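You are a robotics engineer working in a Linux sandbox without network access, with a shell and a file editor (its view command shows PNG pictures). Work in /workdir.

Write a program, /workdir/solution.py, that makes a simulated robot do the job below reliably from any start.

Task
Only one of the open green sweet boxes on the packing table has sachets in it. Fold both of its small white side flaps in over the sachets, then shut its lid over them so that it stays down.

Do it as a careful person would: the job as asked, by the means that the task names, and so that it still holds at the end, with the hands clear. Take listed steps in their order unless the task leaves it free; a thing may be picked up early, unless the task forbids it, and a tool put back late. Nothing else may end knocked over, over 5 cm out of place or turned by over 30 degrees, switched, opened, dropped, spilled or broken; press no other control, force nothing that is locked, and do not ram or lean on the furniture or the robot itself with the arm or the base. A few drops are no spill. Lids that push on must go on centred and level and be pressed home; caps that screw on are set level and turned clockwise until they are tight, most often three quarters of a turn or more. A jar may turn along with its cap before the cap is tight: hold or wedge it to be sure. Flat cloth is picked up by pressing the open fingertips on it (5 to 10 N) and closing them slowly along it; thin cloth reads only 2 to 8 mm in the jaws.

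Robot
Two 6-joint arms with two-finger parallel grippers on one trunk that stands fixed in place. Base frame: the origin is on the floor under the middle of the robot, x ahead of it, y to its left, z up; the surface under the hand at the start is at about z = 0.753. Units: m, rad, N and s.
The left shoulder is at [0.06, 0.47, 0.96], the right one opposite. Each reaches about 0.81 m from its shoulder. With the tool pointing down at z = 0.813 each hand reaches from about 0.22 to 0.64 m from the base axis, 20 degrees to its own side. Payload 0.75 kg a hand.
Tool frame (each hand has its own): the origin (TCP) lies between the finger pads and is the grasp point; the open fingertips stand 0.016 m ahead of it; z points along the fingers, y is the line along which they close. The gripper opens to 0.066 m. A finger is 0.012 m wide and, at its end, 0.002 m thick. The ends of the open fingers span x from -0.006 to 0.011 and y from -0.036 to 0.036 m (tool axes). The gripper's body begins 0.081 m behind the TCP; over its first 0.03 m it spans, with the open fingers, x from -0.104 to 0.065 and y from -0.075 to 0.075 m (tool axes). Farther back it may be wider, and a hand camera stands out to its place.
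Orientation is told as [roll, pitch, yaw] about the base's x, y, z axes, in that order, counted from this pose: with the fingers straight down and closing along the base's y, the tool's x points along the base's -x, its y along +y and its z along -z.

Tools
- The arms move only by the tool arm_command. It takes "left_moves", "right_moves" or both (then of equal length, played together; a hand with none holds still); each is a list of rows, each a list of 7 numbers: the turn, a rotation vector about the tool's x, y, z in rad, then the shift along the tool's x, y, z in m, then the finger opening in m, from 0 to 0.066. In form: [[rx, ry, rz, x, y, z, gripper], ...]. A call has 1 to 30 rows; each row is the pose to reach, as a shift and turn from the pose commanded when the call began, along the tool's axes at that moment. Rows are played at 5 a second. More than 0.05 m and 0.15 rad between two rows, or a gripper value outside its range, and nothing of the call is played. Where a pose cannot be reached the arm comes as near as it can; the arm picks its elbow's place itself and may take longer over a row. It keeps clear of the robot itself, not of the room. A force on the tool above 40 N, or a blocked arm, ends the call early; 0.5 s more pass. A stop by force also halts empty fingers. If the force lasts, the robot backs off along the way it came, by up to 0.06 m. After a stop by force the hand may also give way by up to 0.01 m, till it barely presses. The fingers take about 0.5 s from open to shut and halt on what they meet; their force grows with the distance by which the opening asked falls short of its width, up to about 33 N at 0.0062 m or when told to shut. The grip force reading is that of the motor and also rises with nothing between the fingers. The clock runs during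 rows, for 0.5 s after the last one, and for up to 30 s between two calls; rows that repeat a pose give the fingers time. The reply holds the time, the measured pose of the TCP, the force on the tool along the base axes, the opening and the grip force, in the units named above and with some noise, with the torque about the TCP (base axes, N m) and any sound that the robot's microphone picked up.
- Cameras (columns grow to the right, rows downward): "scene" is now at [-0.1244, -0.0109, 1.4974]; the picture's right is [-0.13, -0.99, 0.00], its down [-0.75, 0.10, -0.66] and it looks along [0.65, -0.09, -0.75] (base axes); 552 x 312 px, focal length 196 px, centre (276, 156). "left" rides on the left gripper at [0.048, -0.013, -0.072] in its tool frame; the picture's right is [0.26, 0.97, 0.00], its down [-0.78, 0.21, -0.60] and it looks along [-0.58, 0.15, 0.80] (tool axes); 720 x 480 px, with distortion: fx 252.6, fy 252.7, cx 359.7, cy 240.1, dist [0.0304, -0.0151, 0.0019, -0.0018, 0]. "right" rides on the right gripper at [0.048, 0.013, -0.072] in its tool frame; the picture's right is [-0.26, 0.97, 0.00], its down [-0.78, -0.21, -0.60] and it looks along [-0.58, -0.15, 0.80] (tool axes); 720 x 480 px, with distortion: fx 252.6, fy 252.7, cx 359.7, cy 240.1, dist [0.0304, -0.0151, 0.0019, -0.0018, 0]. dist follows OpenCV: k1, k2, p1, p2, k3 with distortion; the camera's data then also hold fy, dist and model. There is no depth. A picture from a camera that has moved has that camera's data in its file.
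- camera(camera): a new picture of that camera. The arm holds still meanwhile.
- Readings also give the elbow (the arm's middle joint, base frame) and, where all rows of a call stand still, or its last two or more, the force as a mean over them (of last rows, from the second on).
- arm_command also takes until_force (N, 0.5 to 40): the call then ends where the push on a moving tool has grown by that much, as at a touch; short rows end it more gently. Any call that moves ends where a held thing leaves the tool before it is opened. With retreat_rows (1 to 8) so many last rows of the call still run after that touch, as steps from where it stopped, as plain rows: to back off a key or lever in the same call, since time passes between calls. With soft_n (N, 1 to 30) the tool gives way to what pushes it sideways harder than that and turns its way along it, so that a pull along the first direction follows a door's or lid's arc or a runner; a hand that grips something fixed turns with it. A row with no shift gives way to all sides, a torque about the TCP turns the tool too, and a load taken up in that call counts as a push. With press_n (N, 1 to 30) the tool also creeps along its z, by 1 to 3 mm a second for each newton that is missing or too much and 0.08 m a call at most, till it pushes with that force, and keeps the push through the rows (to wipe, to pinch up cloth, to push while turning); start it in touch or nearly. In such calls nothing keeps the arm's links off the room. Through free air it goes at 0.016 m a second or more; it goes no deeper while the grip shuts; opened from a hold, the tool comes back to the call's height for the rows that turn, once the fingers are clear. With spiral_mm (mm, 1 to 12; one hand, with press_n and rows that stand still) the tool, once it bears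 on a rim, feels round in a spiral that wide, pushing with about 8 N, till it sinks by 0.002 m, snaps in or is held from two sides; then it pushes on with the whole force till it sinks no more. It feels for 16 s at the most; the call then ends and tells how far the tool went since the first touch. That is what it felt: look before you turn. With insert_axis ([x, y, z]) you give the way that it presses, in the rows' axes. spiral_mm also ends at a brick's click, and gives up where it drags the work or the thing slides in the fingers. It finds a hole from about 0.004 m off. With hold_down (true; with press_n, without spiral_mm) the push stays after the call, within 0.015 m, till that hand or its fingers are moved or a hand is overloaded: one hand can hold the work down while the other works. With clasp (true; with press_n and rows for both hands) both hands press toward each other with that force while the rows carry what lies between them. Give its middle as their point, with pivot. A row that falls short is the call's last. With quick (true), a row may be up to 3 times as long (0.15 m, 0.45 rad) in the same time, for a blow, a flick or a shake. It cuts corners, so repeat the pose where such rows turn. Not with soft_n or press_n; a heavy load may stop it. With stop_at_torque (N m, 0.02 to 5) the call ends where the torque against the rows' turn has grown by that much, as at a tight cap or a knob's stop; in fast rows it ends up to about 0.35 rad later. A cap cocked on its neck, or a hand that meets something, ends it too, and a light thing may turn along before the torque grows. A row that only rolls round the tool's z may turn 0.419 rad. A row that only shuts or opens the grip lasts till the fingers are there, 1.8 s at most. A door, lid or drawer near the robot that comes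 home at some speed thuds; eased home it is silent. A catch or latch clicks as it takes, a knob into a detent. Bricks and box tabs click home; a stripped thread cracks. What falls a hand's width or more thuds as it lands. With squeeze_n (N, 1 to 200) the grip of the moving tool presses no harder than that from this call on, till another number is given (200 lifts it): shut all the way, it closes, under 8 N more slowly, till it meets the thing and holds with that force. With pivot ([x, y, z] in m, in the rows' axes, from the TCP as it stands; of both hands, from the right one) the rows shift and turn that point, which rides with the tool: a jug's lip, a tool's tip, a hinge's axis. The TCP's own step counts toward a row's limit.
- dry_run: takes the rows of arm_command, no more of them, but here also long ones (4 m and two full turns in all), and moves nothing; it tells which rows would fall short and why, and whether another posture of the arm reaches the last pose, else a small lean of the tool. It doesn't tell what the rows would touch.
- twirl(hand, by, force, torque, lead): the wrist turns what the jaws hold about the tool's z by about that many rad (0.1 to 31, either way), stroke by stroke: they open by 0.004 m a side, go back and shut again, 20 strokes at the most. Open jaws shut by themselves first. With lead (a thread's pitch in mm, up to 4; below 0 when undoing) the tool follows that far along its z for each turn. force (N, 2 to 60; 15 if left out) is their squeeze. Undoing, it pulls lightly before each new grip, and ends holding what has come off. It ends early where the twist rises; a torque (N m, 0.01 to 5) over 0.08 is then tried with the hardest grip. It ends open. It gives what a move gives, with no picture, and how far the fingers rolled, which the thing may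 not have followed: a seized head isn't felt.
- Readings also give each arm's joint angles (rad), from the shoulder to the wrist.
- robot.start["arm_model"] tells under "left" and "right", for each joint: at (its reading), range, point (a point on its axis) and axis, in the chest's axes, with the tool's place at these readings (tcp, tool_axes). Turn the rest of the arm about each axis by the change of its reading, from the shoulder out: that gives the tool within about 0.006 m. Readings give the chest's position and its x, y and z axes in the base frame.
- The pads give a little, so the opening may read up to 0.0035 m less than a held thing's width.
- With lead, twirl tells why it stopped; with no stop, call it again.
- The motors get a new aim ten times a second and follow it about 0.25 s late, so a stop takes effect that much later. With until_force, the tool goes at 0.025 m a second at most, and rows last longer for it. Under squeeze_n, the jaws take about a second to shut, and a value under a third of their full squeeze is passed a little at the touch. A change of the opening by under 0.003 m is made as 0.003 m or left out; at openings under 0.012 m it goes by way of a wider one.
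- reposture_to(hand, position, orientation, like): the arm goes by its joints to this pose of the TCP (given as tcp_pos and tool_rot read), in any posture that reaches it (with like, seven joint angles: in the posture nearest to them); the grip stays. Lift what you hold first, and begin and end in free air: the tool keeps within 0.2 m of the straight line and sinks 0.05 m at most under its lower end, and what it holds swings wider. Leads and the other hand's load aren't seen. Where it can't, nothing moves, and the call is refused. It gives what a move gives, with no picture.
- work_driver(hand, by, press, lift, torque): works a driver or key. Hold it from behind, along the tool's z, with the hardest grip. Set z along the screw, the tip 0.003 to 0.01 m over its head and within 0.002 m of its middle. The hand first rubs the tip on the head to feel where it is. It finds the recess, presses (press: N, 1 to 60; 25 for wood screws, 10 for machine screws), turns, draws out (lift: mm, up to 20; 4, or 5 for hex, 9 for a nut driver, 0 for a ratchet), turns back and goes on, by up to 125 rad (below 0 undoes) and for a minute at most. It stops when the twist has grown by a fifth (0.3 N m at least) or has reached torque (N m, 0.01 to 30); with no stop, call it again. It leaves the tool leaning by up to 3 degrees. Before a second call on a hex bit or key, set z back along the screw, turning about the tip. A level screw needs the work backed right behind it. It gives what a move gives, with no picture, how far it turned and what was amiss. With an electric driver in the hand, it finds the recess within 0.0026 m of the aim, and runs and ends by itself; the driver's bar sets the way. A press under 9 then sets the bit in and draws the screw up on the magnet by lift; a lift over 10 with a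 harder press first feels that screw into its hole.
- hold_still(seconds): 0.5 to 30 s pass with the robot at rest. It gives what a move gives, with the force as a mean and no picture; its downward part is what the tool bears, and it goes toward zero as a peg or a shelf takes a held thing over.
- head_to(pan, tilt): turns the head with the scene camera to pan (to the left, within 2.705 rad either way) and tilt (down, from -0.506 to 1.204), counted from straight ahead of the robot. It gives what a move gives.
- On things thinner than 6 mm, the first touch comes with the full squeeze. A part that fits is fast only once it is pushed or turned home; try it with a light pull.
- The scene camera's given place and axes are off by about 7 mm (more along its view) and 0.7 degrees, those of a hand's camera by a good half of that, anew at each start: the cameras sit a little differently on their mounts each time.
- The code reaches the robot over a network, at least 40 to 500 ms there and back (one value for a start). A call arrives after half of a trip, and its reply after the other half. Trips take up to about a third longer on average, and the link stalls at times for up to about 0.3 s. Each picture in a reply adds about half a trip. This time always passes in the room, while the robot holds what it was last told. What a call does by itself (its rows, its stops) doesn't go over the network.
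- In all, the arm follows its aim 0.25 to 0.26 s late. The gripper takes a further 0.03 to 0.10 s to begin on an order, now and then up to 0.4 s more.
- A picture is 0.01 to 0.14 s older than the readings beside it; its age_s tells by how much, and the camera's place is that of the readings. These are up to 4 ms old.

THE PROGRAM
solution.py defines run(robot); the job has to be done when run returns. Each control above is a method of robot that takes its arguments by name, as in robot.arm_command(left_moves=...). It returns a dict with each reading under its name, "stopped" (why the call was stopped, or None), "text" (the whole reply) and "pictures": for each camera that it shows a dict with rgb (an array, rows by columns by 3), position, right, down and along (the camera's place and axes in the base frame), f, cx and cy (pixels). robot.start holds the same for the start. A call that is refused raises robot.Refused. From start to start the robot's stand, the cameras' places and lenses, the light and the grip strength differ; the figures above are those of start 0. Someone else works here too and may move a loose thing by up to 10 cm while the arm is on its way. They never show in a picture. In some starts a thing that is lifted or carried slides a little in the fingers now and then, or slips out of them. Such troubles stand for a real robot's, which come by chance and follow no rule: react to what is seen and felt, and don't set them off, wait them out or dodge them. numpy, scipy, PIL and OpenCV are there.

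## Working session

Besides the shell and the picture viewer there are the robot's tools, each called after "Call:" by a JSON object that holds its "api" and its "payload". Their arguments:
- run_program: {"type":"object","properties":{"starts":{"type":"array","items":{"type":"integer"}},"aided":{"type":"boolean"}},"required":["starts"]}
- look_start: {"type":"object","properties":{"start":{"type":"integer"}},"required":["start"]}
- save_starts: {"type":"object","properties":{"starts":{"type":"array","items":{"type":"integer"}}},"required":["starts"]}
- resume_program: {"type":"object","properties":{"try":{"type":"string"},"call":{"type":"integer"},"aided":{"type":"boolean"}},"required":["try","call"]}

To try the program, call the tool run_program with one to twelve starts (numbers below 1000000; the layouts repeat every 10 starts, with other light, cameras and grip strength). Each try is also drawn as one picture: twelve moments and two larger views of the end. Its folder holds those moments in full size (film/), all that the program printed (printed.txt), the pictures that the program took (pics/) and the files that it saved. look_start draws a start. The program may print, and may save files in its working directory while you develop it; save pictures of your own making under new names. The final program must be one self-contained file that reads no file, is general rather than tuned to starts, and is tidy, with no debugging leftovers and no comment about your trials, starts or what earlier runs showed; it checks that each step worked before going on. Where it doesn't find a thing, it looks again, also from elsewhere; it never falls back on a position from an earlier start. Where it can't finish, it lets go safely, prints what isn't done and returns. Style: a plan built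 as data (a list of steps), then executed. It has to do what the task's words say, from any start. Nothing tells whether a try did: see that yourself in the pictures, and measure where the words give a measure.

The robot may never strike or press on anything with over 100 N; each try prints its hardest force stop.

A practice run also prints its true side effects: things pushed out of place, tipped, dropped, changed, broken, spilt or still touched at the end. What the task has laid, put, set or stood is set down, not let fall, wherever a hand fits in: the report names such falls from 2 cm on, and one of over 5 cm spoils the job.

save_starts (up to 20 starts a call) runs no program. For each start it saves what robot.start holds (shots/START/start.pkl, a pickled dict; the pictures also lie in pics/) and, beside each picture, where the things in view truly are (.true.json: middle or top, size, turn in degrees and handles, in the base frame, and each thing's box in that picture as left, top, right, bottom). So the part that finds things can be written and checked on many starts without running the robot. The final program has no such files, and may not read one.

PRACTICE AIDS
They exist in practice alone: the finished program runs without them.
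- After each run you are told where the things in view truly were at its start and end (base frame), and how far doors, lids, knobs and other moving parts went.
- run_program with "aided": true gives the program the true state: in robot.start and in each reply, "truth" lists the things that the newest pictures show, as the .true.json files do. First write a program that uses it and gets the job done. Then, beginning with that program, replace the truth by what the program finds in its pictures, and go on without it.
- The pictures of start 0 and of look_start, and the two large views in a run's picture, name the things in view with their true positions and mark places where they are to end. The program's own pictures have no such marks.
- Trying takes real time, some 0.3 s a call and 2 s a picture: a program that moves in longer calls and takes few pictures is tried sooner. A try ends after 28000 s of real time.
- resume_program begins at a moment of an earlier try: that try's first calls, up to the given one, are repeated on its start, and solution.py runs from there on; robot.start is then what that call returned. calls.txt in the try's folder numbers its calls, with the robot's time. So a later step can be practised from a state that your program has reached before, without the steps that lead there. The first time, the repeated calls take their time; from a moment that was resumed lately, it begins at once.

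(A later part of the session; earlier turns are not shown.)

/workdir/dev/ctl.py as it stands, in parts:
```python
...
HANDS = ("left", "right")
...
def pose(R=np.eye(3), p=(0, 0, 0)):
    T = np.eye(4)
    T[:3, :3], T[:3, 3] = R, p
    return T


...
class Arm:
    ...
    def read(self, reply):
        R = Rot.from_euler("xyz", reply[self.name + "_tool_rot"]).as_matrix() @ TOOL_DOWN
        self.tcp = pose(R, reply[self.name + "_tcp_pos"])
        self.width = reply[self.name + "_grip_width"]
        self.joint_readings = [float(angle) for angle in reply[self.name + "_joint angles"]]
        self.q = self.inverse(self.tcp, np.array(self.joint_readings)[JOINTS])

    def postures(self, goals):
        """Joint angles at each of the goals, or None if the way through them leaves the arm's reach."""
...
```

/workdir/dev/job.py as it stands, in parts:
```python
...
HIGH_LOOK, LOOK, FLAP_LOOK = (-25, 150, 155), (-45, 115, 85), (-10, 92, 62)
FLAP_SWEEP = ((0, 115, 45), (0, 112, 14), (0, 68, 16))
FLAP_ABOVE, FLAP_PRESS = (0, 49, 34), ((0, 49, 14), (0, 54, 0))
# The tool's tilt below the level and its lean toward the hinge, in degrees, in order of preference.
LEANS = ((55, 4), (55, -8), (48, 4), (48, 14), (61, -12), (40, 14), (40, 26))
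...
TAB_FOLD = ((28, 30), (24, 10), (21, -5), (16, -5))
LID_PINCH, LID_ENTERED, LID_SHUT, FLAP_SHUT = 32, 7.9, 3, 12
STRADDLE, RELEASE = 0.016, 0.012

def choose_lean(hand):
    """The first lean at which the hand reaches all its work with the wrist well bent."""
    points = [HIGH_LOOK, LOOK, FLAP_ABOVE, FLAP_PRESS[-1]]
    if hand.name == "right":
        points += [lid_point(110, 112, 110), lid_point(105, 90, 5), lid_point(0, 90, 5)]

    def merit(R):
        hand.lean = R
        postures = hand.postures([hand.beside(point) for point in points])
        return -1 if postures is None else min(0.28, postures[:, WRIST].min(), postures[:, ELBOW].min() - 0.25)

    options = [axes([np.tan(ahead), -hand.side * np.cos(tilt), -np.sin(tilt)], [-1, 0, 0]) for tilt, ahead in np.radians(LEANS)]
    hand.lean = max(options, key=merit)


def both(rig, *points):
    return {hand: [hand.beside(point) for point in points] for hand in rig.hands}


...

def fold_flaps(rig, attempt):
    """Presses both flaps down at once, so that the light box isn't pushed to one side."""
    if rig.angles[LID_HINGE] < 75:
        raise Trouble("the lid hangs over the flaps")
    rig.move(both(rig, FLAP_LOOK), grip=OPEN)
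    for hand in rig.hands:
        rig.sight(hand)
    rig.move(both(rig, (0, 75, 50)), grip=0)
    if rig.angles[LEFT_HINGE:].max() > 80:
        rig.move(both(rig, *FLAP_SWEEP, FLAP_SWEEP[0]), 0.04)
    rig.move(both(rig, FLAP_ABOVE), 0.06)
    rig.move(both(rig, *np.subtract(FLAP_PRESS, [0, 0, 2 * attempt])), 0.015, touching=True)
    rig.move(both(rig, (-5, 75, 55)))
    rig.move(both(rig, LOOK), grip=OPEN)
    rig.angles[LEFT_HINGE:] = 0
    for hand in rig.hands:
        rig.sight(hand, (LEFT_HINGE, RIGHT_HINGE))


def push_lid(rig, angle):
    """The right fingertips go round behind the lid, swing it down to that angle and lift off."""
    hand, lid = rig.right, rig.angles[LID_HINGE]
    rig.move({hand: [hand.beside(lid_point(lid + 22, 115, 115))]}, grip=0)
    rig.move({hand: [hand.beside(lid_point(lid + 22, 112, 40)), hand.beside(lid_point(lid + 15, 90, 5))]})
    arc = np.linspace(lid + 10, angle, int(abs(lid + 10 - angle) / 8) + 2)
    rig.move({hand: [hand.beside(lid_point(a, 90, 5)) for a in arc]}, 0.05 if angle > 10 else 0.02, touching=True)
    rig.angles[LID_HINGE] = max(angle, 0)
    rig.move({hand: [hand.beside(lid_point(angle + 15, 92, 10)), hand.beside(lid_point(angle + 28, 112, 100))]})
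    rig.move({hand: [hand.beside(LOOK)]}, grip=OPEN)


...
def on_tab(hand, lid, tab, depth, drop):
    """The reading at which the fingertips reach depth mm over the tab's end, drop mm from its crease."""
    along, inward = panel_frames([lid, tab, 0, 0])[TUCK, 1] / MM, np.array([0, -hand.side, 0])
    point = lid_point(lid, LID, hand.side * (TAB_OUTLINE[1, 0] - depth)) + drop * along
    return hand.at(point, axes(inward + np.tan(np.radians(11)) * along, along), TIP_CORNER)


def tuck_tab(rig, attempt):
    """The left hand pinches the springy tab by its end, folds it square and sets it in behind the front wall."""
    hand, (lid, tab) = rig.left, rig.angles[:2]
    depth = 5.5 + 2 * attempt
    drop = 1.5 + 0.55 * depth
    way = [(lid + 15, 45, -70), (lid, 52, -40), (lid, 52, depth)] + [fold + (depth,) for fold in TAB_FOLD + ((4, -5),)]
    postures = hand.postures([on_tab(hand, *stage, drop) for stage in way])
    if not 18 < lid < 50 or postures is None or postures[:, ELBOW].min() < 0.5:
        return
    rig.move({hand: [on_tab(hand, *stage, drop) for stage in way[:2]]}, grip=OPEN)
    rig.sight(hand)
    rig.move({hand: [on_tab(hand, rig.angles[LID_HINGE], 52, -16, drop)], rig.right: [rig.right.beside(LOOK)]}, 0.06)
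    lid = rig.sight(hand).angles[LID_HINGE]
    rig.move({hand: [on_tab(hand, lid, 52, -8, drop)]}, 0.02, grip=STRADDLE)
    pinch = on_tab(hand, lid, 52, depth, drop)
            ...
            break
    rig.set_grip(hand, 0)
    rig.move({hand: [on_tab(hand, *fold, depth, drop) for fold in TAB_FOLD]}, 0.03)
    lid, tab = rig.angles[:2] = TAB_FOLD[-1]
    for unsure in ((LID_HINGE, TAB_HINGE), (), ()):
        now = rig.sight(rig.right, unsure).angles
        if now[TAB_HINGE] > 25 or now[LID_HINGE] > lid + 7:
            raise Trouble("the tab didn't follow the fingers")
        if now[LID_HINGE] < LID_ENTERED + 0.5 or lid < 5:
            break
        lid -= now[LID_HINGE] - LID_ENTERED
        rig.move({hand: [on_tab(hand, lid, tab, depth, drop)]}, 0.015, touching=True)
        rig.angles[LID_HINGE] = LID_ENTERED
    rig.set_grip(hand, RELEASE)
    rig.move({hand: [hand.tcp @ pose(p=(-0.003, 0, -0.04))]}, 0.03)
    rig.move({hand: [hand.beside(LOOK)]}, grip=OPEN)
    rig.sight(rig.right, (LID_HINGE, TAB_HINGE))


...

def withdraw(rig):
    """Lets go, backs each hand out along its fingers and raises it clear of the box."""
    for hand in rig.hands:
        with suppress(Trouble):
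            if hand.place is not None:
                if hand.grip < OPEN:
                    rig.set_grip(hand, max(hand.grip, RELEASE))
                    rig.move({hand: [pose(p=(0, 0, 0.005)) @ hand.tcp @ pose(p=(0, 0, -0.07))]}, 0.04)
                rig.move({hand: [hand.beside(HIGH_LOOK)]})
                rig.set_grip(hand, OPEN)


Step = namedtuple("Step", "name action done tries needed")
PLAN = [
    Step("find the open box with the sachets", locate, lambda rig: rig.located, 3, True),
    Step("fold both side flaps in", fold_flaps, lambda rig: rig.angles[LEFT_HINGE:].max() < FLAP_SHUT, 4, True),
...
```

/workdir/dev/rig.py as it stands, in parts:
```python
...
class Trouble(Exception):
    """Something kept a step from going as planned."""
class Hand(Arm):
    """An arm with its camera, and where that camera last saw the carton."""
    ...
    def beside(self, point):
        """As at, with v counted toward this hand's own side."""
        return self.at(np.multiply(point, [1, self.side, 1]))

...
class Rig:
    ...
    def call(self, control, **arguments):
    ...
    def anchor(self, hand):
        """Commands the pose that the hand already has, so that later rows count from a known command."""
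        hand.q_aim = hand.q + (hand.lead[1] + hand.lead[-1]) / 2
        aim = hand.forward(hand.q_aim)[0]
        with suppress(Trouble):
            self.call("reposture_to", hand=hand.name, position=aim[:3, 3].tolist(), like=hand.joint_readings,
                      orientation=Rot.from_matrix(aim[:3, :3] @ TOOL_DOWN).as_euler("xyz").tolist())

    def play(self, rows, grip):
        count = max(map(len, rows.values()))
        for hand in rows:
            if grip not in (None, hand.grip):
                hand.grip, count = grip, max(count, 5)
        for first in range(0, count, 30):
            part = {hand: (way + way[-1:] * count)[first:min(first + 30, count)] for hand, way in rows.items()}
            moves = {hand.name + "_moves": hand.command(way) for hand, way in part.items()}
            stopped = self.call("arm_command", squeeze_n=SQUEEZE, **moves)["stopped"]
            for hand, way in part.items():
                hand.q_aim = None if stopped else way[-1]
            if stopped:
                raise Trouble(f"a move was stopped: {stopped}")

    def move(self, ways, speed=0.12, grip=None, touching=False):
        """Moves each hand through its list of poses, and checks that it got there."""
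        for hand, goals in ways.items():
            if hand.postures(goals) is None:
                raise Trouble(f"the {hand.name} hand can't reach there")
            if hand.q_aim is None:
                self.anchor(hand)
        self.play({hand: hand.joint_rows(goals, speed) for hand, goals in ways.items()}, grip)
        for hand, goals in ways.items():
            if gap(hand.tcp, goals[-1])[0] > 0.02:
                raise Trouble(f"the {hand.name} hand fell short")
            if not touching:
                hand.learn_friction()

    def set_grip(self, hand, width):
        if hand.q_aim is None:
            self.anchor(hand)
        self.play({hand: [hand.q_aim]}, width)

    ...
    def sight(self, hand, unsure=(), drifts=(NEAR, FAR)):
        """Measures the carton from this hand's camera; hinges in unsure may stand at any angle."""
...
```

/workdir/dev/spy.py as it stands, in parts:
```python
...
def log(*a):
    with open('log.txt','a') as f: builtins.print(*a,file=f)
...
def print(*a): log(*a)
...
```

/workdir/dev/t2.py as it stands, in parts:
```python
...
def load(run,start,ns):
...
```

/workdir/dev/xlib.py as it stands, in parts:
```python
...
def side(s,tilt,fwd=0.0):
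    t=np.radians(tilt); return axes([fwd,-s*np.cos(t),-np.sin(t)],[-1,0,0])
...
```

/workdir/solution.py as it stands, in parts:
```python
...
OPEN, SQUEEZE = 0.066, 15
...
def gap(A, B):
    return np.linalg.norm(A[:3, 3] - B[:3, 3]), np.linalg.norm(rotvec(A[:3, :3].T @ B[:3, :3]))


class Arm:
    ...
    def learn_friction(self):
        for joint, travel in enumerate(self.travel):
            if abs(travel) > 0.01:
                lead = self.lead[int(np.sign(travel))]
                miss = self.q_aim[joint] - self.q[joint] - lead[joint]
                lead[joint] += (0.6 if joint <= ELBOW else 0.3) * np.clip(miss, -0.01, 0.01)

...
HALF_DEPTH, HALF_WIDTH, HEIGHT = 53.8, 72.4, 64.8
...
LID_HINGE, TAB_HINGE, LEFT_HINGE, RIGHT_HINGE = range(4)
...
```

```bash
cd /workdir; grep -n "mv fold" runs/014_start9/log.txt | sed -n 14,19p | cut -c1-200
cat > dev/reach.py <<'E'
import pickle,sys
exec(''.join(open(f'/workdir/dev/{n}.py').read() for n in ('ctl','vis','rig','job')))
np.set_printoptions(precision=2,suppress=True,linewidth=200)
st=pickle.load(open('/workdir/runs/014_start9/start.pkl','rb'))
for name in HANDS:
  h=Hand(name,st)
  for yaw in (-20,-8,4):
    print(name,'yaw',yaw)
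    for x in (0.28,0.32,0.36,0.40,0.44,0.48,0.52):
        row=[]
        for y in (0.14,0.07,0,-0.07,-0.14):
            h.place=np.array([x,y,0.812,np.radians(yaw)])
            way=[on_tab(h,*s,5) for s in [(47,45,-70),(32,52,-40),(32,52,6)]+[f+(6,) for f in TAB_FOLD+((5,-5),)]]
            way.append(way[-1]@pose(p=(-0.003,0,-0.04)))
            p=h.postures(way)
            row.append('      none       ' if p is None else 's%.2f e%.2f-%.2f '%(p[:,1].max(),p[:,2].min(),p[:,2].max()))
        print(x,*row)
E
python3 dev/reach.py
```

```text
28:   mv fold_flaps t62 l err [ 1.4 -1.5  0. ] A [ 6.5 73.7 50.3] q5 0.75 r err [ 2.7  0.5 -0.6] A [  7.9 -74.2  48.8] q5 0.64
29:   mv fold_flaps t63 l err [ 0.2 -0.3  0.2] A [ 5.3 48.9 34.5] q5 0.71 r err [ 0.5 -1.9 -0.9] A [  5.6 -50.5  32.5] q5 0.62
30:   mv fold_flaps t67 l err [ 1.9 -9.9 17.1] A [ 7.2 43.9 13.8] q5 0.66 r err [ 0.7 10.  17.8] A [  5.9 -43.1  13.5] q5 0.56
42:   mv fold_flaps t99 l err [-1.5  2.4  0.1] A [-6.1 93.9 63. ] q5 0.46 r err [-1.  -0.3  1.6] A [ -6.  -92.6  63.9] q5 0.59
45:   mv fold_flaps t104 l err [-4.8 -1.4 -1.2] A [ 0.3 73.2 49.5] q5 0.46 r err [-0.5  0.6 -0.2] A [  4.6 -74.6  50. ] q5 0.56
46:   mv fold_flaps t110 l err [-4.9  0.3 -7.7] A [  0.2 114.9  38. ] q5 0.46 r err [-0.7  0.6 -1.6] A [   4.3 -114.7   43.6] q5 0.59
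left yaw -20
0.28 s0.68 e2.05-2.34  s0.69 e2.02-2.28  s0.74 e1.93-2.17  s0.81 e1.76-2.02  s0.91 e1.51-1.82 
0.32 s0.73 e1.88-2.20  s0.74 e1.85-2.13  s0.79 e1.77-2.03  s0.87 e1.61-1.89  s0.97 e1.36-1.68 
0.36 s0.79 e1.70-2.05  s0.81 e1.67-1.98  s0.85 e1.58-1.88  s0.94 e1.44-1.74  s1.05 e1.17-1.53 
0.4 s0.88 e1.50-1.88  s0.89 e1.46-1.82  s0.93 e1.37-1.72  s1.02 e1.22-1.57  s1.16 e0.93-1.36 
0.44 s0.98 e1.26-1.71  s1.00 e1.23-1.64  s1.05 e1.12-1.53  s1.14 e0.94-1.38        none       
0.48 s1.12 e0.97-1.51  s1.14 e0.92-1.44  s1.21 e0.78-1.32        none              none       
0.52       none              none              none              none              none       
left yaw -8
0.28       none              none        s0.68 e2.16-2.39  s0.73 e1.97-2.22  s0.81 e1.74-2.01 
0.32 s0.67 e2.17-2.42  s0.68 e2.15-2.37  s0.71 e2.03-2.27  s0.77 e1.85-2.11  s0.86 e1.62-1.91 
0.36 s0.69 e2.01-2.28  s0.71 e1.99-2.23  s0.76 e1.89-2.14  s0.82 e1.71-1.99  s0.92 e1.48-1.79 
0.4 s0.75 e1.84-2.12  s0.77 e1.82-2.09  s0.82 e1.73-1.99  s0.89 e1.55-1.85  s0.99 e1.31-1.65 
0.44 s0.81 e1.65-1.96  s0.84 e1.64-1.93  s0.89 e1.56-1.84  s0.97 e1.37-1.70  s1.09 e1.10-1.50 
0.48 s0.90 e1.44-1.79  s0.92 e1.43-1.76  s0.97 e1.35-1.67  s1.06 e1.15-1.52  s1.21 e0.83-1.31 
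0.52 s1.01 e1.20-1.60  s1.02 e1.18-1.57  s1.08 e1.10-1.47  s1.20 e0.87-1.32        none       
left yaw 4
0.28       none              none              none        s0.70 e2.13-2.35  s0.77 e1.89-2.14 
0.32       none              none              none        s0.72 e2.03-2.26  s0.79 e1.80-2.04 
0.36       none        s0.67 e2.23-2.45  s0.70 e2.09-2.33  s0.75 e1.91-2.16  s0.84 e1.68-1.95 
0.4 s0.68 e2.14-2.37  s0.69 e2.08-2.32  s0.73 e1.96-2.21  s0.80 e1.78-2.05  s0.89 e1.55-1.84 
0.44 s0.72 e1.98-2.22  s0.74 e1.93-2.18  s0.79 e1.81-2.07  s0.86 e1.63-1.92  s0.96 e1.39-1.72 
0.48 s0.78 e1.81-2.07  s0.80 e1.76-2.02  s0.85 e1.64-1.93  s0.93 e1.46-1.78  s1.04 e1.21-1.57 
0.52 s0.85 e1.62-1.90  s0.88 e1.58-1.86  s0.93 e1.45-1.77  s1.01 e1.26-1.62  s1.15 e0.97-1.41 
right yaw -20
0.28       none              none              none              none              none       
0.32       none              none              none              none              none       
0.36       none              none              none              none              none       
0.4 s0.84 e1.72-2.03  s0.75 e1.97-2.22        none              none              none       
0.44 s0.88 e1.61-1.92  s0.78 e1.85-2.10  s0.72 e2.04-2.27  s0.69 e2.18-2.41        none       
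0.48 s0.92 e1.47-1.79  s0.82 e1.72-1.97  s0.76 e1.90-2.15  s0.71 e2.04-2.28  s0.69 e2.13-2.36 
0.52 s0.99 e1.31-1.64  s0.88 e1.56-1.84  s0.81 e1.75-2.02  s0.76 e1.89-2.14  s0.73 e1.97-2.22 
right yaw -8
0.28 s0.77 e1.93-2.19        none              none              none              none       
0.32 s0.79 e1.84-2.09  s0.72 e2.07-2.29        none              none              none       
0.36 s0.82 e1.73-1.98  s0.74 e1.96-2.20  s0.69 e2.15-2.38        none              none       
0.4 s0.87 e1.61-1.88  s0.77 e1.84-2.10  s0.72 e2.02-2.26  s0.68 e2.15-2.38  s0.67 e2.23-2.44 
0.44 s0.93 e1.47-1.77  s0.83 e1.70-1.98  s0.76 e1.88-2.14  s0.72 e2.00-2.25  s0.69 e2.08-2.30 
0.48 s1.00 e1.29-1.63  s0.89 e1.54-1.84  s0.82 e1.72-2.00  s0.77 e1.84-2.10  s0.75 e1.91-2.15 
0.52 s1.09 e1.09-1.48  s0.97 e1.36-1.69  s0.89 e1.54-1.84  s0.84 e1.67-1.94  s0.81 e1.74-1.99 
right yaw 4
0.28 s0.79 e1.80-2.06  s0.71 e2.03-2.27  s0.68 e2.22-2.45        none              none       
0.32 s0.83 e1.69-1.96  s0.75 e1.92-2.17  s0.69 e2.10-2.33  s0.67 e2.23-2.44        none       
0.36 s0.89 e1.56-1.85  s0.79 e1.79-2.06  s0.73 e1.96-2.21  s0.69 e2.09-2.31  s0.68 e2.11-2.35 
0.4 s0.95 e1.40-1.73  s0.85 e1.64-1.93  s0.78 e1.81-2.07  s0.74 e1.93-2.17  s0.71 e1.94-2.21 
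0.44 s1.03 e1.22-1.58  s0.92 e1.47-1.78  s0.85 e1.65-1.92  s0.80 e1.75-2.02  s0.77 e1.77-2.05 
0.48 s1.14 e0.98-1.41  s1.01 e1.27-1.62  s0.93 e1.46-1.76  s0.87 e1.56-1.85  s0.85 e1.57-1.89 
0.52       none        s1.12 e1.02-1.43  s1.02 e1.24-1.58  s0.96 e1.34-1.67  s0.94 e1.35-1.71 
```

```bash
cd /workdir; python3 - <<'E'
import re
p='dev/rig.py';s=open(p).read()
s=s.replace('''            stopped = self.call("arm_command", squeeze_n=SQUEEZE, **moves)["stopped"]
            for hand, way in part.items():
''','''            reply = self.call("arm_command", squeeze_n=SQUEEZE, **moves)
            stopped = reply["stopped"] or ("out of reach" in reply["text"] and "out of reach")
            for hand, way in part.items():
''')
s=s.replace('''            if gap(hand.tcp, goals[-1])[0] > 0.02:
                raise Trouble(f"the {hand.name} hand fell short")
            if not touching:
                hand.learn_friction()
''','''            miss = gap(hand.tcp, goals[-1])[0]
            if miss > 0.02:
                raise Trouble(f"the {hand.name} hand fell short")
            if miss < 0.01 and not touching:
                hand.learn_friction()
''')
open(p,'w').write(s)
p='dev/job.py';s=open(p).read()
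s=s.replace('''FLAP_SWEEP = ((0, 115, 45), (0, 112, 14), (0, 68, 16))
FLAP_ABOVE, FLAP_PRESS = (0, 49, 34), ((0, 49, 14), (0, 54, 0))
''','')
s=s.replace("points = [HIGH_LOOK, LOOK, FLAP_ABOVE, FLAP_PRESS[-1]]","points = [HIGH_LOOK, LOOK, flap_point(0, 20)]")
s=s.replace('''def choose_lean(hand):''','''def flap_point(angle, radius):
    return 0, HALF_WIDTH - radius * np.cos(np.radians(angle)), radius * np.sin(np.radians(angle))


def choose_lean(hand):''')
a=s.index("def fold_flaps");b=s.index("def push_lid")
s=s[:a]+'''def fold_flaps(rig, attempt):
    """Strokes both flaps in from outside at once, so that the light box isn't pushed to one side."""
    if rig.angles[LID_HINGE] < 75:
        raise Trouble("the lid hangs over the flaps")
    rig.move(both(rig, FLAP_LOOK), grip=OPEN)
    for hand in rig.hands:
        rig.sight(hand)
    strokes = {}
    for hand, angle in zip(rig.hands, rig.angles[LEFT_HINGE:]):
        spiral = [*np.linspace((max(angle, 60) + 35, 36), (65, 15.5), 4), (16, 18), (-6 - 5 * attempt, 19.5)]
        strokes[hand] = [hand.beside(flap_point(*stage)) for stage in spiral]
    rig.move({hand: [pose(p=(0, 0, 0.02)) @ stroke[0]] for hand, stroke in strokes.items()}, grip=0)
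    rig.move(strokes, 0.03, touching=True)
    rig.move(both(rig, (-5, 75, 55)))
    rig.move(both(rig, LOOK), grip=OPEN)
    rig.angles[LEFT_HINGE:] = 0
    for hand in rig.hands:
        rig.sight(hand, (LEFT_HINGE, RIGHT_HINGE))


'''+s[b:]
s=s.replace('''    way = [(lid + 15, 45, -70), (lid, 52, -40), (lid, 52, depth)] + [fold + (depth,) for fold in TAB_FOLD + ((4, -5),)]
''','''    way = [(lid + 15, 45, -70), (lid, 52, -40), (lid, 52, depth), *(fold + (depth,) for fold in TAB_FOLD), (4, -6, depth), (4, -6, -45)]
''')
s=s.replace('''        if now[LID_HINGE] < LID_ENTERED + 0.5 or lid < 5:
            break
        lid -= now[LID_HINGE] - LID_ENTERED
''','''        if now[LID_HINGE] < LID_ENTERED + 0.5 or lid == 5:
            break
        lid = max(5, lid + LID_ENTERED - now[LID_HINGE])
''')
a=s.index("def withdraw");b=s.index("Step = ")
s=s[:a]+'''def withdraw(rig):
    """Lets go, backs each hand out along its fingers and raises it clear of the box."""
    for hand in rig.hands:
        if hand.grip < OPEN:
            with suppress(Trouble):
                rig.set_grip(hand, max(hand.grip, RELEASE))
            with suppress(Trouble):
                rig.move({hand: [pose(p=(0, 0, 0.004)) @ hand.tcp @ pose(p=(0, 0, -0.05))]}, 0.04, touching=True)
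            hand.q_aim = None
        if hand.lean is not None:
            with suppress(Trouble):
                rig.move({hand: [hand.beside(HIGH_LOOK)]})


'''+s[b:]
open(p,'w').write(s)
E
cat > mk.sh <<'E'
cd /workdir; cat dev/{ctl,vis,rig,job,spy}.py > solution.py; python3 -m py_compile solution.py
E
bash mk.sh
```

```text
(no output)
```

Call:
{"api": "run_program", "payload": {"starts": [8,9,10,11], "aided": true}}

```text
start 8: the program ran to its end; ended at 120 s after 49 calls; force stops 0; side effects: none; picture: runs/015_start8/film.png
truly, at the start (base frame, m): left packed box left dust flap middle [0.414, 0.103, 0.823], turned to 60.0 degrees (shut 0.0, open 150.0); left packed box right dust flap middle [0.387, -0.026, 0.823], turned to 60.0 degrees (shut 0.0, open 150.0); left packed box lid middle [0.449, 0.028, 0.866], turned to 88.0 degrees (shut 0.0, open 115.0); left packed box tuck flap middle [0.441, 0.03, 0.926], turned to 62.1 degrees (shut 10.0, open 80.0); right packed box left dust flap middle [0.434, -0.115, 0.811], turned to -0.0 degrees (shut 0.0, open 150.0); right packed box tuck flap middle [0.406, -0.19, 0.803], turned to 10.0 degrees (shut 10.0, open 80.0); right packed box lid middle [0.455, -0.171, 0.813], turned to -0.0 degrees (shut 0.0, open 115.0); packed sweet box middle [0.398, 0.039, 0.779], turned -102.0 degrees; sweet sachet middle [0.4, 0.039, 0.769], turned -12.0 degrees; sweet sachet middle [0.4, 0.039, 0.763], turned -12.0 degrees; packed sweet box middle [0.454, -0.171, 0.779], turned -68.0 degrees; sweet sachet middle [0.4, 0.049, 0.757], turned -12.0 degrees; sweet sachet middle [0.4, 0.059, 0.751], turned -12.0 degrees; sweet sachet middle [0.619, -0.107, 0.755], turned -48.0 degrees;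 sweet sachet middle [0.572, -0.223, 0.749], turned 150.0 degrees; sweet sachet middle [0.63, -0.017, 0.767], turned -65.0 degrees
truly, at the end (base frame, m): left packed box left dust flap middle [0.415, 0.106, 0.811], turned to -0.0 degrees (shut 0.0, open 150.0); left packed box right dust flap middle [0.384, -0.009, 0.811], turned to -0.0 degrees (shut 0.0, open 150.0); left packed box lid middle [0.397, 0.049, 0.813], turned to -0.0 degrees (shut 0.0, open 115.0); right packed box left dust flap middle [0.434, -0.115, 0.811], turned to -0.0 degrees (shut 0.0, open 150.0); right packed box tuck flap middle [0.406, -0.19, 0.803], turned to 10.0 degrees (shut 10.0, open 80.0); right packed box lid middle [0.455, -0.171, 0.813], turned to -0.0 degrees (shut 0.0, open 115.0); left packed box tuck flap middle [0.347, 0.062, 0.803], turned to 9.9 degrees (shut 10.0, open 80.0); packed sweet box middle [0.454, -0.171, 0.779], turned -68.0 degrees; packed sweet box middle [0.397, 0.049, 0.779], turned -105.0 degrees; tuck flap middle [0.451, 0.353, 0.747], turned to -0.3 degrees (shut 0.0, open 90.0); tuck flap middle [0.452, 0.357, 0.748], turned to -0.3 degrees (shut 0.0, open 90.0); tuck flap middle [0.4, 0.403, 0.753], turned to -0.0 degrees (shut 0.0, open 90.0); tuck flap middle [0.415, 0.402, 0.749], turned to 0.0 degrees (shut 0.0, open 90.0); tuck flap middle [0.419, 0.41, 0.752], turned to 0.0 degrees (shut 0.0, open 90.0); lid panel middle [0.453, 0.408, 0.748], turned to 0.8 degrees (shut 0.0, open 90.0); sweet sachet middle [0.545, 0.398, 0.757], turned 39.0 degrees
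truly, parts that move: left packed box left dust flap turns from 0 (shut) to 150 (open) degrees: 60 at the start, -0 to 60 on the way, -0 at the end; left packed box right dust flap turns from 0 (shut) to 150 (open) degrees: 60 at the start, -0 to 60 on the way, -0 at the end; left packed box lid turns from 0 (shut) to 115 (open) degrees: 88 at the start, -0 to 88 on the way, -0 at the end; left packed box tuck flap turns from 10 (shut) to 80 (open) degrees: 62.1 at the start, 3.8 to 62.1 on the way, 9.9 at the end; right packed box left dust flap turns from 0 (shut) to 150 (open) degrees: -0 at the start, -0 to -0 on the way, -0 at the end; right packed box tuck flap turns from 10 (shut) to 80 (open) degrees: 10 at the start, 10 to 10 on the way, 10 at the end; right packed box lid turns from 0 (shut) to 115 (open) degrees: -0 at the start, -0 to -0 on the way, -0 at the end; tuck flap turns from 0 (shut) to 90 (open) degrees: -0.3 at the start, -0.3 to -0.3 on the way, -0.3 at the end

start 9: the program ran to its end; ended at 112 s after 47 calls; force stops 0; side effects: none; picture: runs/015_start9/film.png
truly, at the start (base frame, m): left packed box left dust flap middle [0.381, 0.059, 0.823], turned to 60.0 degrees (shut 0.0, open 150.0); left packed box right dust flap middle [0.354, -0.069, 0.823], turned to 60.0 degrees (shut 0.0, open 150.0); left packed box lid middle [0.416, -0.015, 0.867], turned to 88.0 degrees (shut 0.0, open 115.0); right packed box left dust flap middle [0.402, -0.158, 0.812], turned to -0.0 degrees (shut 0.0, open 150.0); right packed box lid middle [0.422, -0.214, 0.813], turned to -0.0 degrees (shut 0.0, open 115.0); right packed box tuck flap middle [0.374, -0.233, 0.803], turned to 10.0 degrees (shut 10.0, open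 80.0); packed sweet box middle [0.421, -0.214, 0.779], turned -68.0 degrees; packed sweet box middle [0.365, -0.004, 0.779], turned -102.0 degrees; sweet sachet middle [0.367, -0.005, 0.769], turned -12.0 degrees; sweet sachet middle [0.367, -0.005, 0.763], turned -12.0 degrees; sweet sachet middle [0.367, 0.005, 0.757], turned -12.0 degrees; sweet sachet middle [0.366, 0.015, 0.751], turned -12.0 degrees; tuck flap middle [0.417, 0.31, 0.747], turned to -0.3 degrees (shut 0.0, open 90.0); tuck flap middle [0.418, 0.314, 0.748], turned to -0.3 degrees (shut 0.0, open 90.0); tuck flap middle [0.366, 0.36, 0.753], turned to -0.0 degrees (shut 0.0, open 90.0); tuck flap middle [0.381, 0.359, 0.749], turned to 0.0 degrees (shut 0.0, open 90.0)
truly, at the end (base frame, m): left packed box left dust flap middle [0.38, 0.057, 0.812], turned to -0.0 degrees (shut 0.0, open 150.0); left packed box right dust flap middle [0.354, -0.058, 0.812], turned to -0.0 degrees (shut 0.0, open 150.0); left packed box lid middle [0.365, 0.0, 0.813], turned to -0.0 degrees (shut 0.0, open 115.0); right packed box left dust flap middle [0.402, -0.158, 0.812], turned to -0.0 degrees (shut 0.0, open 150.0); right packed box tuck flap middle [0.374, -0.233, 0.803], turned to 10.0 degrees (shut 10.0, open 80.0); right packed box lid middle [0.422, -0.214, 0.813], turned to -0.0 degrees (shut 0.0, open 115.0); left packed box tuck flap middle [0.314, 0.012, 0.803], turned to 9.9 degrees (shut 10.0, open 80.0); packed sweet box middle [0.421, -0.214, 0.779], turned -68.0 degrees; packed sweet box middle [0.364, 0.0, 0.779], turned -103.0 degrees; tuck flap middle [0.417, 0.31, 0.747], turned to -0.3 degrees (shut 0.0, open 90.0); tuck flap middle [0.418, 0.314, 0.748], turned to -0.3 degrees (shut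 0.0, open 90.0); tuck flap middle [0.366, 0.36, 0.753], turned to -0.0 degrees (shut 0.0, open 90.0); tuck flap middle [0.381, 0.359, 0.749], turned to 0.0 degrees (shut 0.0, open 90.0); tuck flap middle [0.385, 0.367, 0.752], turned to 0.0 degrees (shut 0.0, open 90.0); lid panel middle [0.418, 0.365, 0.749], turned to 0.8 degrees (shut 0.0, open 90.0); sweet sachet middle [0.51, 0.355, 0.757], turned 39.0 degrees
truly, parts that move: left packed box left dust flap turns from 0 (shut) to 150 (open) degrees: 60 at the start, -0 to 60 on the way, -0 at the end; left packed box right dust flap turns from 0 (shut) to 150 (open) degrees: 60 at the start, -0 to 60 on the way, -0 at the end; left packed box lid turns from 0 (shut) to 115 (open) degrees: 88 at the start, -0 to 88 on the way, -0 at the end; right packed box left dust flap turns from 0 (shut) to 150 (open) degrees: -0 at the start, -0 to -0 on the way, -0 at the end; right packed box lid turns from 0 (shut) to 115 (open) degrees: -0 at the start, -0 to -0 on the way, -0 at the end; right packed box tuck flap turns from 10 (shut) to 80 (open) degrees: 10 at the start, 10 to 10 on the way, 10 at the end; tuck flap turns from 0 (shut) to 90 (open) degrees: -0.3 at the start, -0.3 to -0.3 on the way, -0.3 at the end; tuck flap turns from 0 (shut) to 90 (open) degrees: -0.3 at the start, -0.3 to -0.3 on the way, -0.3 at the end

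start 10: the program ran to its end; ended at 118 s after 47 calls; force stops 0; side effects: none; picture: runs/015_start10/film.png
truly, at the start (base frame, m): left packed box left dust flap middle [0.396, 0.047, 0.835], turned to 60.0 degrees (shut 0.0, open 150.0); left packed box right dust flap middle [0.357, -0.078, 0.835], turned to 60.0 degrees (shut 0.0, open 150.0); left packed box lid middle [0.424, -0.03, 0.879], turned to 88.0 degrees (shut 0.0, open 115.0); left packed box tuck flap middle [0.416, -0.028, 0.938], turned to 62.1 degrees (shut 10.0, open 80.0); packed sweet box middle [0.374, -0.015, 0.791], turned -107.0 degrees; sweet sachet middle [0.376, -0.015, 0.781], turned -17.0 degrees; right packed box left dust flap middle [0.396, -0.171, 0.824], turned to -0.0 degrees (shut 0.0, open 150.0); sweet sachet middle [0.376, -0.015, 0.775], turned -17.0 degrees; sweet sachet middle [0.377, -0.005, 0.769], turned -17.0 degrees; sweet sachet middle [0.377, 0.005, 0.764], turned -17.0 degrees; right packed box tuck flap middle [0.361, -0.244, 0.815], turned to 10.0 degrees (shut 10.0, open 80.0); right packed box lid middle [0.41, -0.229, 0.825], turned to -0.0 degrees (shut 0.0, open 115.0); tuck flap middle [0.457, 0.293, 0.759], turned to -0.3 degrees (shut 0.0, open 90.0); tuck flap middle [0.458, 0.297, 0.76], turned to -0.3 degrees (shut 0.0, open 90.0); tuck flap middle [0.41, 0.348, 0.766], turned to -0.0 degrees (shut 0.0, open 90.0); tuck flap middle [0.425, 0.345, 0.762], turned to 0.0 degrees (shut 0.0, open 90.0)
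truly, at the end (base frame, m): left packed box left dust flap middle [0.395, 0.042, 0.824], turned to -0.0 degrees (shut 0.0, open 150.0); left packed box right dust flap middle [0.361, -0.072, 0.824], turned to -0.0 degrees (shut 0.0, open 150.0); left packed box lid middle [0.376, -0.015, 0.825], turned to -0.0 degrees (shut 0.0, open 115.0); right packed box left dust flap middle [0.396, -0.171, 0.824], turned to -0.0 degrees (shut 0.0, open 150.0); right packed box tuck flap middle [0.361, -0.244, 0.815], turned to 10.0 degrees (shut 10.0, open 80.0); right packed box lid middle [0.41, -0.229, 0.825], turned to -0.0 degrees (shut 0.0, open 115.0); packed sweet box middle [0.41, -0.229, 0.791], turned -74.0 degrees; left packed box tuck flap middle [0.326, 0.0, 0.815], turned to 9.9 degrees (shut 10.0, open 80.0); packed sweet box middle [0.375, -0.015, 0.791], turned -107.0 degrees; tuck flap middle [0.457, 0.293, 0.759], turned to -0.3 degrees (shut 0.0, open 90.0); tuck flap middle [0.458, 0.297, 0.76], turned to -0.3 degrees (shut 0.0, open 90.0); tuck flap middle [0.41, 0.348, 0.766], turned to -0.0 degrees (shut 0.0, open 90.0); tuck flap middle [0.425, 0.345, 0.762], turned to 0.0 degrees (shut 0.0, open 90.0); tuck flap middle [0.43, 0.352, 0.764], turned to 0.0 degrees (shut 0.0, open 90.0); lid panel middle [0.463, 0.348, 0.761], turned to 0.8 degrees (shut 0.0, open 90.0); sweet sachet middle [0.554, 0.329, 0.769], turned 34.0 degrees
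truly, parts that move: left packed box left dust flap turns from 0 (shut) to 150 (open) degrees: 60 at the start, -0 to 60 on the way, -0 at the end; left packed box right dust flap turns from 0 (shut) to 150 (open) degrees: 60 at the start, -0 to 60 on the way, -0 at the end; left packed box lid turns from 0 (shut) to 115 (open) degrees: 88 at the start, -0 to 88.7 on the way, -0 at the end; left packed box tuck flap turns from 10 (shut) to 80 (open) degrees: 62.1 at the start, 2.4 to 62.1 on the way, 9.9 at the end; right packed box left dust flap turns from 0 (shut) to 150 (open) degrees: -0 at the start, -0 to -0 on the way, -0 at the end; right packed box tuck flap turns from 10 (shut) to 80 (open) degrees: 10 at the start, 10 to 10 on the way, 10 at the end; right packed box lid turns from 0 (shut) to 115 (open) degrees: -0 at the start, -0 to -0 on the way, -0 at the end; tuck flap turns from 0 (shut) to 90 (open) degrees: -0.3 at the start, -0.3 to -0.3 on the way, -0.3 at the end

start 11: the program ran to its end; ended at 111 s after 50 calls; force stops 0; side effects: none; picture: runs/015_start11/film.png
truly, at the start (base frame, m): left packed box left dust flap middle [0.468, 0.039, 0.835], turned to 60.0 degrees (shut 0.0, open 150.0); left packed box right dust flap middle [0.421, -0.083, 0.835], turned to 60.0 degrees (shut 0.0, open 150.0); left packed box lid middle [0.491, -0.04, 0.879], turned to 88.0 degrees (shut 0.0, open 115.0); left packed box tuck flap middle [0.483, -0.037, 0.938], turned to 62.1 degrees (shut 10.0, open 80.0); right packed box left dust flap middle [0.453, -0.179, 0.824], turned to -0.0 degrees (shut 0.0, open 150.0); right packed box tuck flap middle [0.414, -0.249, 0.816], turned to 10.0 degrees (shut 10.0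, open 80.0); right packed box lid middle [0.464, -0.238, 0.825], turned to -0.0 degrees (shut 0.0, open 115.0); packed sweet box middle [0.442, -0.021, 0.792], turned -111.0 degrees; sweet sachet middle [0.444, -0.022, 0.781], turned -21.0 degrees; packed sweet box middle [0.464, -0.238, 0.792], turned -77.0 degrees; sweet sachet middle [0.444, -0.022, 0.775], turned -21.0 degrees; sweet sachet middle [0.445, -0.012, 0.77], turned -21.0 degrees; sweet sachet middle [0.447, -0.002, 0.764], turned -21.0 degrees; sweet sachet middle [0.571, -0.307, 0.762], turned 141.0 degrees; tape roll middle [0.494, -0.453, 0.831], turned -172.0 degrees; sweet sachet middle [0.637, -0.201, 0.767], turned -58.0 degrees
truly, at the end (base frame, m): left packed box left dust flap middle [0.467, 0.035, 0.824], turned to -0.0 degrees (shut 0.0, open 150.0); left packed box right dust flap middle [0.422, -0.075, 0.824], turned to -0.0 degrees (shut 0.0, open 150.0); left packed box lid middle [0.442, -0.019, 0.825], turned to -0.0 degrees (shut 0.0, open 115.0); right packed box left dust flap middle [0.453, -0.179, 0.824], turned to -0.0 degrees (shut 0.0, open 150.0); right packed box tuck flap middle [0.414, -0.249, 0.816], turned to 10.0 degrees (shut 10.0, open 80.0); right packed box lid middle [0.464, -0.238, 0.825], turned to -0.0 degrees (shut 0.0, open 115.0); left packed box tuck flap middle [0.395, 0.001, 0.816], turned to 9.9 degrees (shut 10.0, open 80.0); packed sweet box middle [0.464, -0.238, 0.792], turned -77.0 degrees; packed sweet box middle [0.442, -0.019, 0.792], turned -112.0 degrees; tuck flap middle [0.545, 0.28, 0.759], turned to -0.3 degrees (shut 0.0, open 90.0); tuck flap middle [0.546, 0.284, 0.76], turned to -0.3 degrees (shut 0.0, open 90.0); tuck flap middle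 [0.502, 0.338, 0.766], turned to -0.0 degrees (shut 0.0, open 90.0); tuck flap middle [0.517, 0.335, 0.762], turned to 0.0 degrees (shut 0.0, open 90.0); tuck flap middle [0.523, 0.341, 0.764], turned to 0.0 degrees (shut 0.0, open 90.0); lid panel middle [0.555, 0.334, 0.761], turned to 0.8 degrees (shut 0.0, open 90.0); sweet sachet middle [0.644, 0.309, 0.769], turned 30.0 degrees
truly, parts that move: left packed box left dust flap turns from 0 (shut) to 150 (open) degrees: 60 at the start, -0 to 60 on the way, -0 at the end; left packed box right dust flap turns from 0 (shut) to 150 (open) degrees: 60 at the start, -0 to 60 on the way, -0 at the end; left packed box lid turns from 0 (shut) to 115 (open) degrees: 88 at the start, -0 to 88 on the way, -0 at the end; left packed box tuck flap turns from 10 (shut) to 80 (open) degrees: 62.1 at the start, 0.3 to 62.1 on the way, 9.9 at the end; right packed box left dust flap turns from 0 (shut) to 150 (open) degrees: -0 at the start, -0 to -0 on the way, -0 at the end; right packed box tuck flap turns from 10 (shut) to 80 (open) degrees: 10 at the start, 10 to 10 on the way, 10 at the end; right packed box lid turns from 0 (shut) to 115 (open) degrees: -0 at the start, -0 to -0 on the way, -0 at the end; tuck flap turns from 0 (shut) to 90 (open) degrees: -0.3 at the start, -0.3 to -0.3 on the way, -0.3 at the end
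```

```bash
cd /workdir; cat > dev/sm.py <<'E'
import sys,re,numpy as np
# compact log: sm.py RUNDIR [from-word]
def nums(s): return [float(x) for x in re.findall(r'-?\d+\.?\d*',s)]
for d in sys.argv[2:]:
    print('==',d);on=sys.argv[1]=='all';p0=None
    for l in open(d+'/log.txt'):
        l=l.rstrip()
        br=[nums(b) for b in re.findall(r'\[([^\]]*)\]',l)]
        if l.startswith('rec') and len(br)>3 and p0 is None: p0=np.array(br[2])
        if sys.argv[1] in l: on=True
        if not on: continue
        f=lambda a,p='%.0f':','.join((p%x).replace('-0','0') if (p%x)=='-0' else p%x for x in a)
        if l.startswith('rec'):
            h=l.split('[')[0].split();h=' '.join(h[:-1])
            print(h,f(br[0][:1],'%.1f'),f(br[0][1:]),*(('T',f(br[1][:1],'%.1f'),f(br[1][1:]),'mv',f(np.array(br[2])-p0),'dp',f(br[3])) if len(br)>3 else (f(br[1]),)))
        elif l.startswith('   mv'):
            w=l.split();print('  ',w[1][:4],w[2],*[w2+' e'+f(br[2*i])+' A'+f(br[2*i+1]) for i,w2 in enumerate(re.findall(r' ([lr]) err',l))])
        else: print(l[:160])
E
python3 dev/sm.py "lower the" runs/015_start{8,9,10,11}
```

```text
== runs/015_start8
done: lower the lid part way
   tuck t55 l e2,0,0 A-39,109,56
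rec 8 l d4 e0.77 30.7 56,0,0 T 31.2 52,0,0 mv 1,-1,0,0 dp -6,-1,-3,0
   tuck t58 l e0,1,0 A-41,86,55 r e0,0,0 A-40,-116,86
rec 9 l d4 e0.73 31.1 53,0,0 T 31.2 52,0,0 mv 1,-1,0,0 dp -6,-1,-3,0
   tuck t62 l e2,0,-1 A-39,77,55
   tuck t63 l e0,0,0 A-40,64,56
     arm_command ['heard: thud'] None
   tuck t74 l e1,0,0 A-47,64,26
rec10 r d4 e0.85 16.0 -1,0,-1 T 15.9 -4,0,0 mv 0,-1,5,0 dp -5,0,-7,0
   tuck t79 l e2,1,3 A-49,65,15
rec11 r d4 e0.85 10.5 0,0,-1 T 10.2 -5,0,0 mv 0,2,5,-1 dp -6,-2,-7,0
   tuck t82 l e2,1,3 A-49,65,10
rec12 r d4 e0.84 7.5 -4,0,-1 T 7.2 -6,0,0 mv -1,2,1,-1 dp -4,-2,-4,0
   tuck t87 l e-1,0,-4 A-48,103,17
   tuck t92 l e1,0,0 A-39,116,85
rec13 r d4 e0.84 7.8 -3,0,0 T 7.5 -5,0,0 mv 0,11,0,-3 dp -5,-5,-3,1
done: tuck the lid's tab in
   push t98 r e-1,0,0 A-41,-115,59
   push t100 r e-1,-2,-1 A-25,-8,36
     arm_command ['heard: thud, thud'] None
   push t103 r e1,0,2 A-30,-6,3
   push t105 r e1,3,-1 A-39,-97,53
   push t107 r e0,-2,1 A-40,-117,86
   pres t108 l e0,1,0 A-40,116,86 r e1,2,2 A-39,-113,87
rec14 l d4 e0.78 -0.5 -4,0,-1 T -0.0 0,0,0 mv -1,10,0,-3 dp 0,-2,-3,1
rec15 r d4 e0.75 -0.2 -4,0,-1 T -0.0 0,0,0 mv -1,10,0,-3 dp -2,-4,-3,1
done: press the lid shut
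   with t118 l e0,0,-2 A-20,150,153
   with t120 r e-1,1,4 A-21,-149,160
== runs/015_start9
done: lower the lid part way
   tuck t55 l e0,1,1 A-41,110,56
rec 8 l d4 e0.78 31.0 54,1,0 T 31.2 52,0,0 mv 2,4,0,0 dp 2,2,3,-1
   tuck t58 l e2,-1,2 A-39,84,58 r e-1,0,0 A-41,-114,84
rec 9 l d4 e0.74 30.8 57,0,0 T 31.2 52,0,0 mv 2,4,0,0 dp 2,2,3,-1
   tuck t61 l e0,-1,-2 A-41,77,53
   tuck t63 l e1,0,0 A-41,64,55
     arm_command ['heard: thud'] None
   tuck t69 l e0,0,0 A-48,64,26
rec10 r d4 e0.85 17.4 -5,0,0 T 17.4 -8,0,0 mv 1,6,0,1 dp 2,0,3,-2
   tuck t74 l e1,0,-1 A-50,64,8
rec11 r d4 e0.87 7.9 -3,0,0 T 7.6 -7,0,0 mv 0,5,1,0 dp 2,1,3,-1
   tuck t80 l e0,-1,0 A-51,102,18
   tuck t85 l e0,0,-1 A-40,116,85
rec12 r d4 e0.86 7.9 -2,0,0 T 7.5 -5,0,0 mv 0,6,0,-2 dp 1,1,3,0
done: tuck the lid's tab in
   push t90 r e0,-1,-2 A-41,-116,57
   push t92 r e0,0,0 A-24,-5,36
     arm_command ['heard: thud, thud'] None
   push t95 r e0,0,1 A-31,-5,2
   push t97 r e-1,1,-2 A-41,-99,51
   push t99 r e0,-1,0 A-40,-116,85
   pres t100 l e0,0,1 A-40,115,87 r e1,2,2 A-39,-113,86
rec13 l d4 e0.79 0.5 -2,0,0 T -0.0 0,0,0 mv -1,5,0,-1 dp -1,0,3,-1
rec14 r d4 e0.79 0.9 -2,0,0 T -0.0 0,0,0 mv -1,5,0,-1 dp 0,1,3,0
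done: press the lid shut
   with t110 l e-1,0,1 A-21,151,156
   with t112 r e0,0,3 A-19,-150,158
== runs/015_start10
done: lower the lid part way
   tuck t58 l e0,0,-2 A-40,110,56
rec 8 l d4 e0.76 32.3 53,1,0 T 32.4 50,0,0 mv 0,0,0,1 dp -2,-2,-2,-2
   tuck t61 l e0,1,0 A-39,86,58 r e0,0,1 A-40,-114,86
rec 9 l d4 e0.72 32.4 51,0,0 T 32.4 50,0,0 mv 0,0,0,1 dp -2,-2,-2,-2
   tuck t64 l e2,-1,1 A-38,77,59
   tuck t66 l e1,0,0 A-39,64,58
     arm_command ['heard: thud'] None
   tuck t73 l e0,0,0 A-48,64,27
rec10 r d4 e0.84 17.5 -5,0,0 T 17.5 -8,0,0 mv 1,1,0,3 dp 0,-4,-2,-3
   tuck t78 l e0,0,0 A-51,64,9
rec11 r d4 e0.85 8.1 -3,0,0 T 7.7 -7,0,0 mv 0,0,0,2 dp 0,-2,-2,-2
   tuck t84 l e1,0,-1 A-51,103,20
   tuck t90 l e1,0,1 A-39,116,86
rec12 r d4 e0.85 8.2 -4,0,0 T 7.7 -5,0,0 mv 1,1,0,1 dp -1,-2,-2,-2
done: tuck the lid's tab in
   push t94 r e0,0,-1 A-40,-115,59
   push t97 r e0,-1,1 A-24,-6,38
     arm_command ['heard: thud, thud'] None
   push t100 r e0,0,1 A-30,-5,2
   push t102 r e0,0,0 A-40,-99,53
   push t104 r e-1,-1,1 A-41,-115,85
   pres t105 l e-2,-1,1 A-42,114,86 r e1,0,2 A-39,-115,86
rec13 l d4 e0.74 -0.9 -4,0,4 T -0.0 0,0,0 mv 1,0,0,1 dp 1,-2,-1,-2
rec14 r d4 e0.74 -1.1 -4,0,2 T -0.0 0,0,0 mv 1,0,0,1 dp 0,-3,-2,-2
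done: press the lid shut
   with t116 l e-1,-1,2 A-21,150,158
   with t118 r e1,1,0 A-19,-149,155
== runs/015_start11
done: lower the lid part way
   tuck t52 l e0,1,-4 A-42,110,51
rec 8 l d4 e0.75 30.5 58,0,0 T 31.0 52,0,0 mv 1,2,0,0 dp 4,-2,0,1
   tuck t55 l e-1,0,-2 A-42,86,52 r e0,-1,0 A-40,-116,85
rec 9 l d4 e0.73 30.9 54,0,1 T 31.0 52,0,0 mv 1,2,0,0 dp 4,-2,0,1
   tuck t58 l e2,0,-1 A-40,77,54
   tuck t60 l e0,0,-2 A-42,64,54
     arm_command ['heard: thud'] None
   tuck t66 l e-1,0,-4 A-49,64,23
rec10 r d4 e0.87 16.7 -4,0,1 T 16.4 -5,0,0 mv -1,3,1,1 dp 4,-4,-1,0
   tuck t71 l e1,0,0 A-50,64,10
rec11 r d4 e0.88 10.0 -2,0,2 T 9.7 -8,0,0 mv -1,3,1,1 dp 4,-3,-1,0
   tuck t73 l e1,0,2 A-50,64,8
rec12 r d4 e0.87 8.8 -4,0,2 T 8.4 -10,0,0 mv -1,3,0,1 dp 4,-3,0,0
   tuck t75 l e2,0,2 A-50,64,8
   tuck t80 l e1,0,0 A-50,104,17
   tuck t84 l e-1,0,-1 A-41,115,84
rec13 r d4 e0.86 8.6 -3,0,3 T 8.0 -5,0,0 mv 0,3,0,-2 dp 2,-2,0,2
done: tuck the lid's tab in
   push t90 r e0,0,2 A-40,-115,62
   push t92 r e0,-3,-2 A-24,-8,36
     arm_command ['heard: thud, thud'] None
   push t95 r e1,1,1 A-30,-5,3
   push t97 r e1,2,0 A-39,-98,54
   push t99 r e-1,-2,0 A-41,-118,85
   pres t100 l e0,0,1 A-40,115,86 r e0,2,1 A-39,-113,87
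rec14 l d4 e0.73 -2.9 -3,3,0 T -0.0 0,0,0 mv 0,2,0,-1 dp 2,-4,0,1
rec15 r d4 e0.78 -0.5 -3,3,0 T -0.0 0,0,0 mv 0,2,0,-1 dp 4,-5,0,1
done: press the lid shut
   with t109 l e-1,1,-1 A-20,151,154
   with t111 r e0,1,3 A-20,-150,158
```

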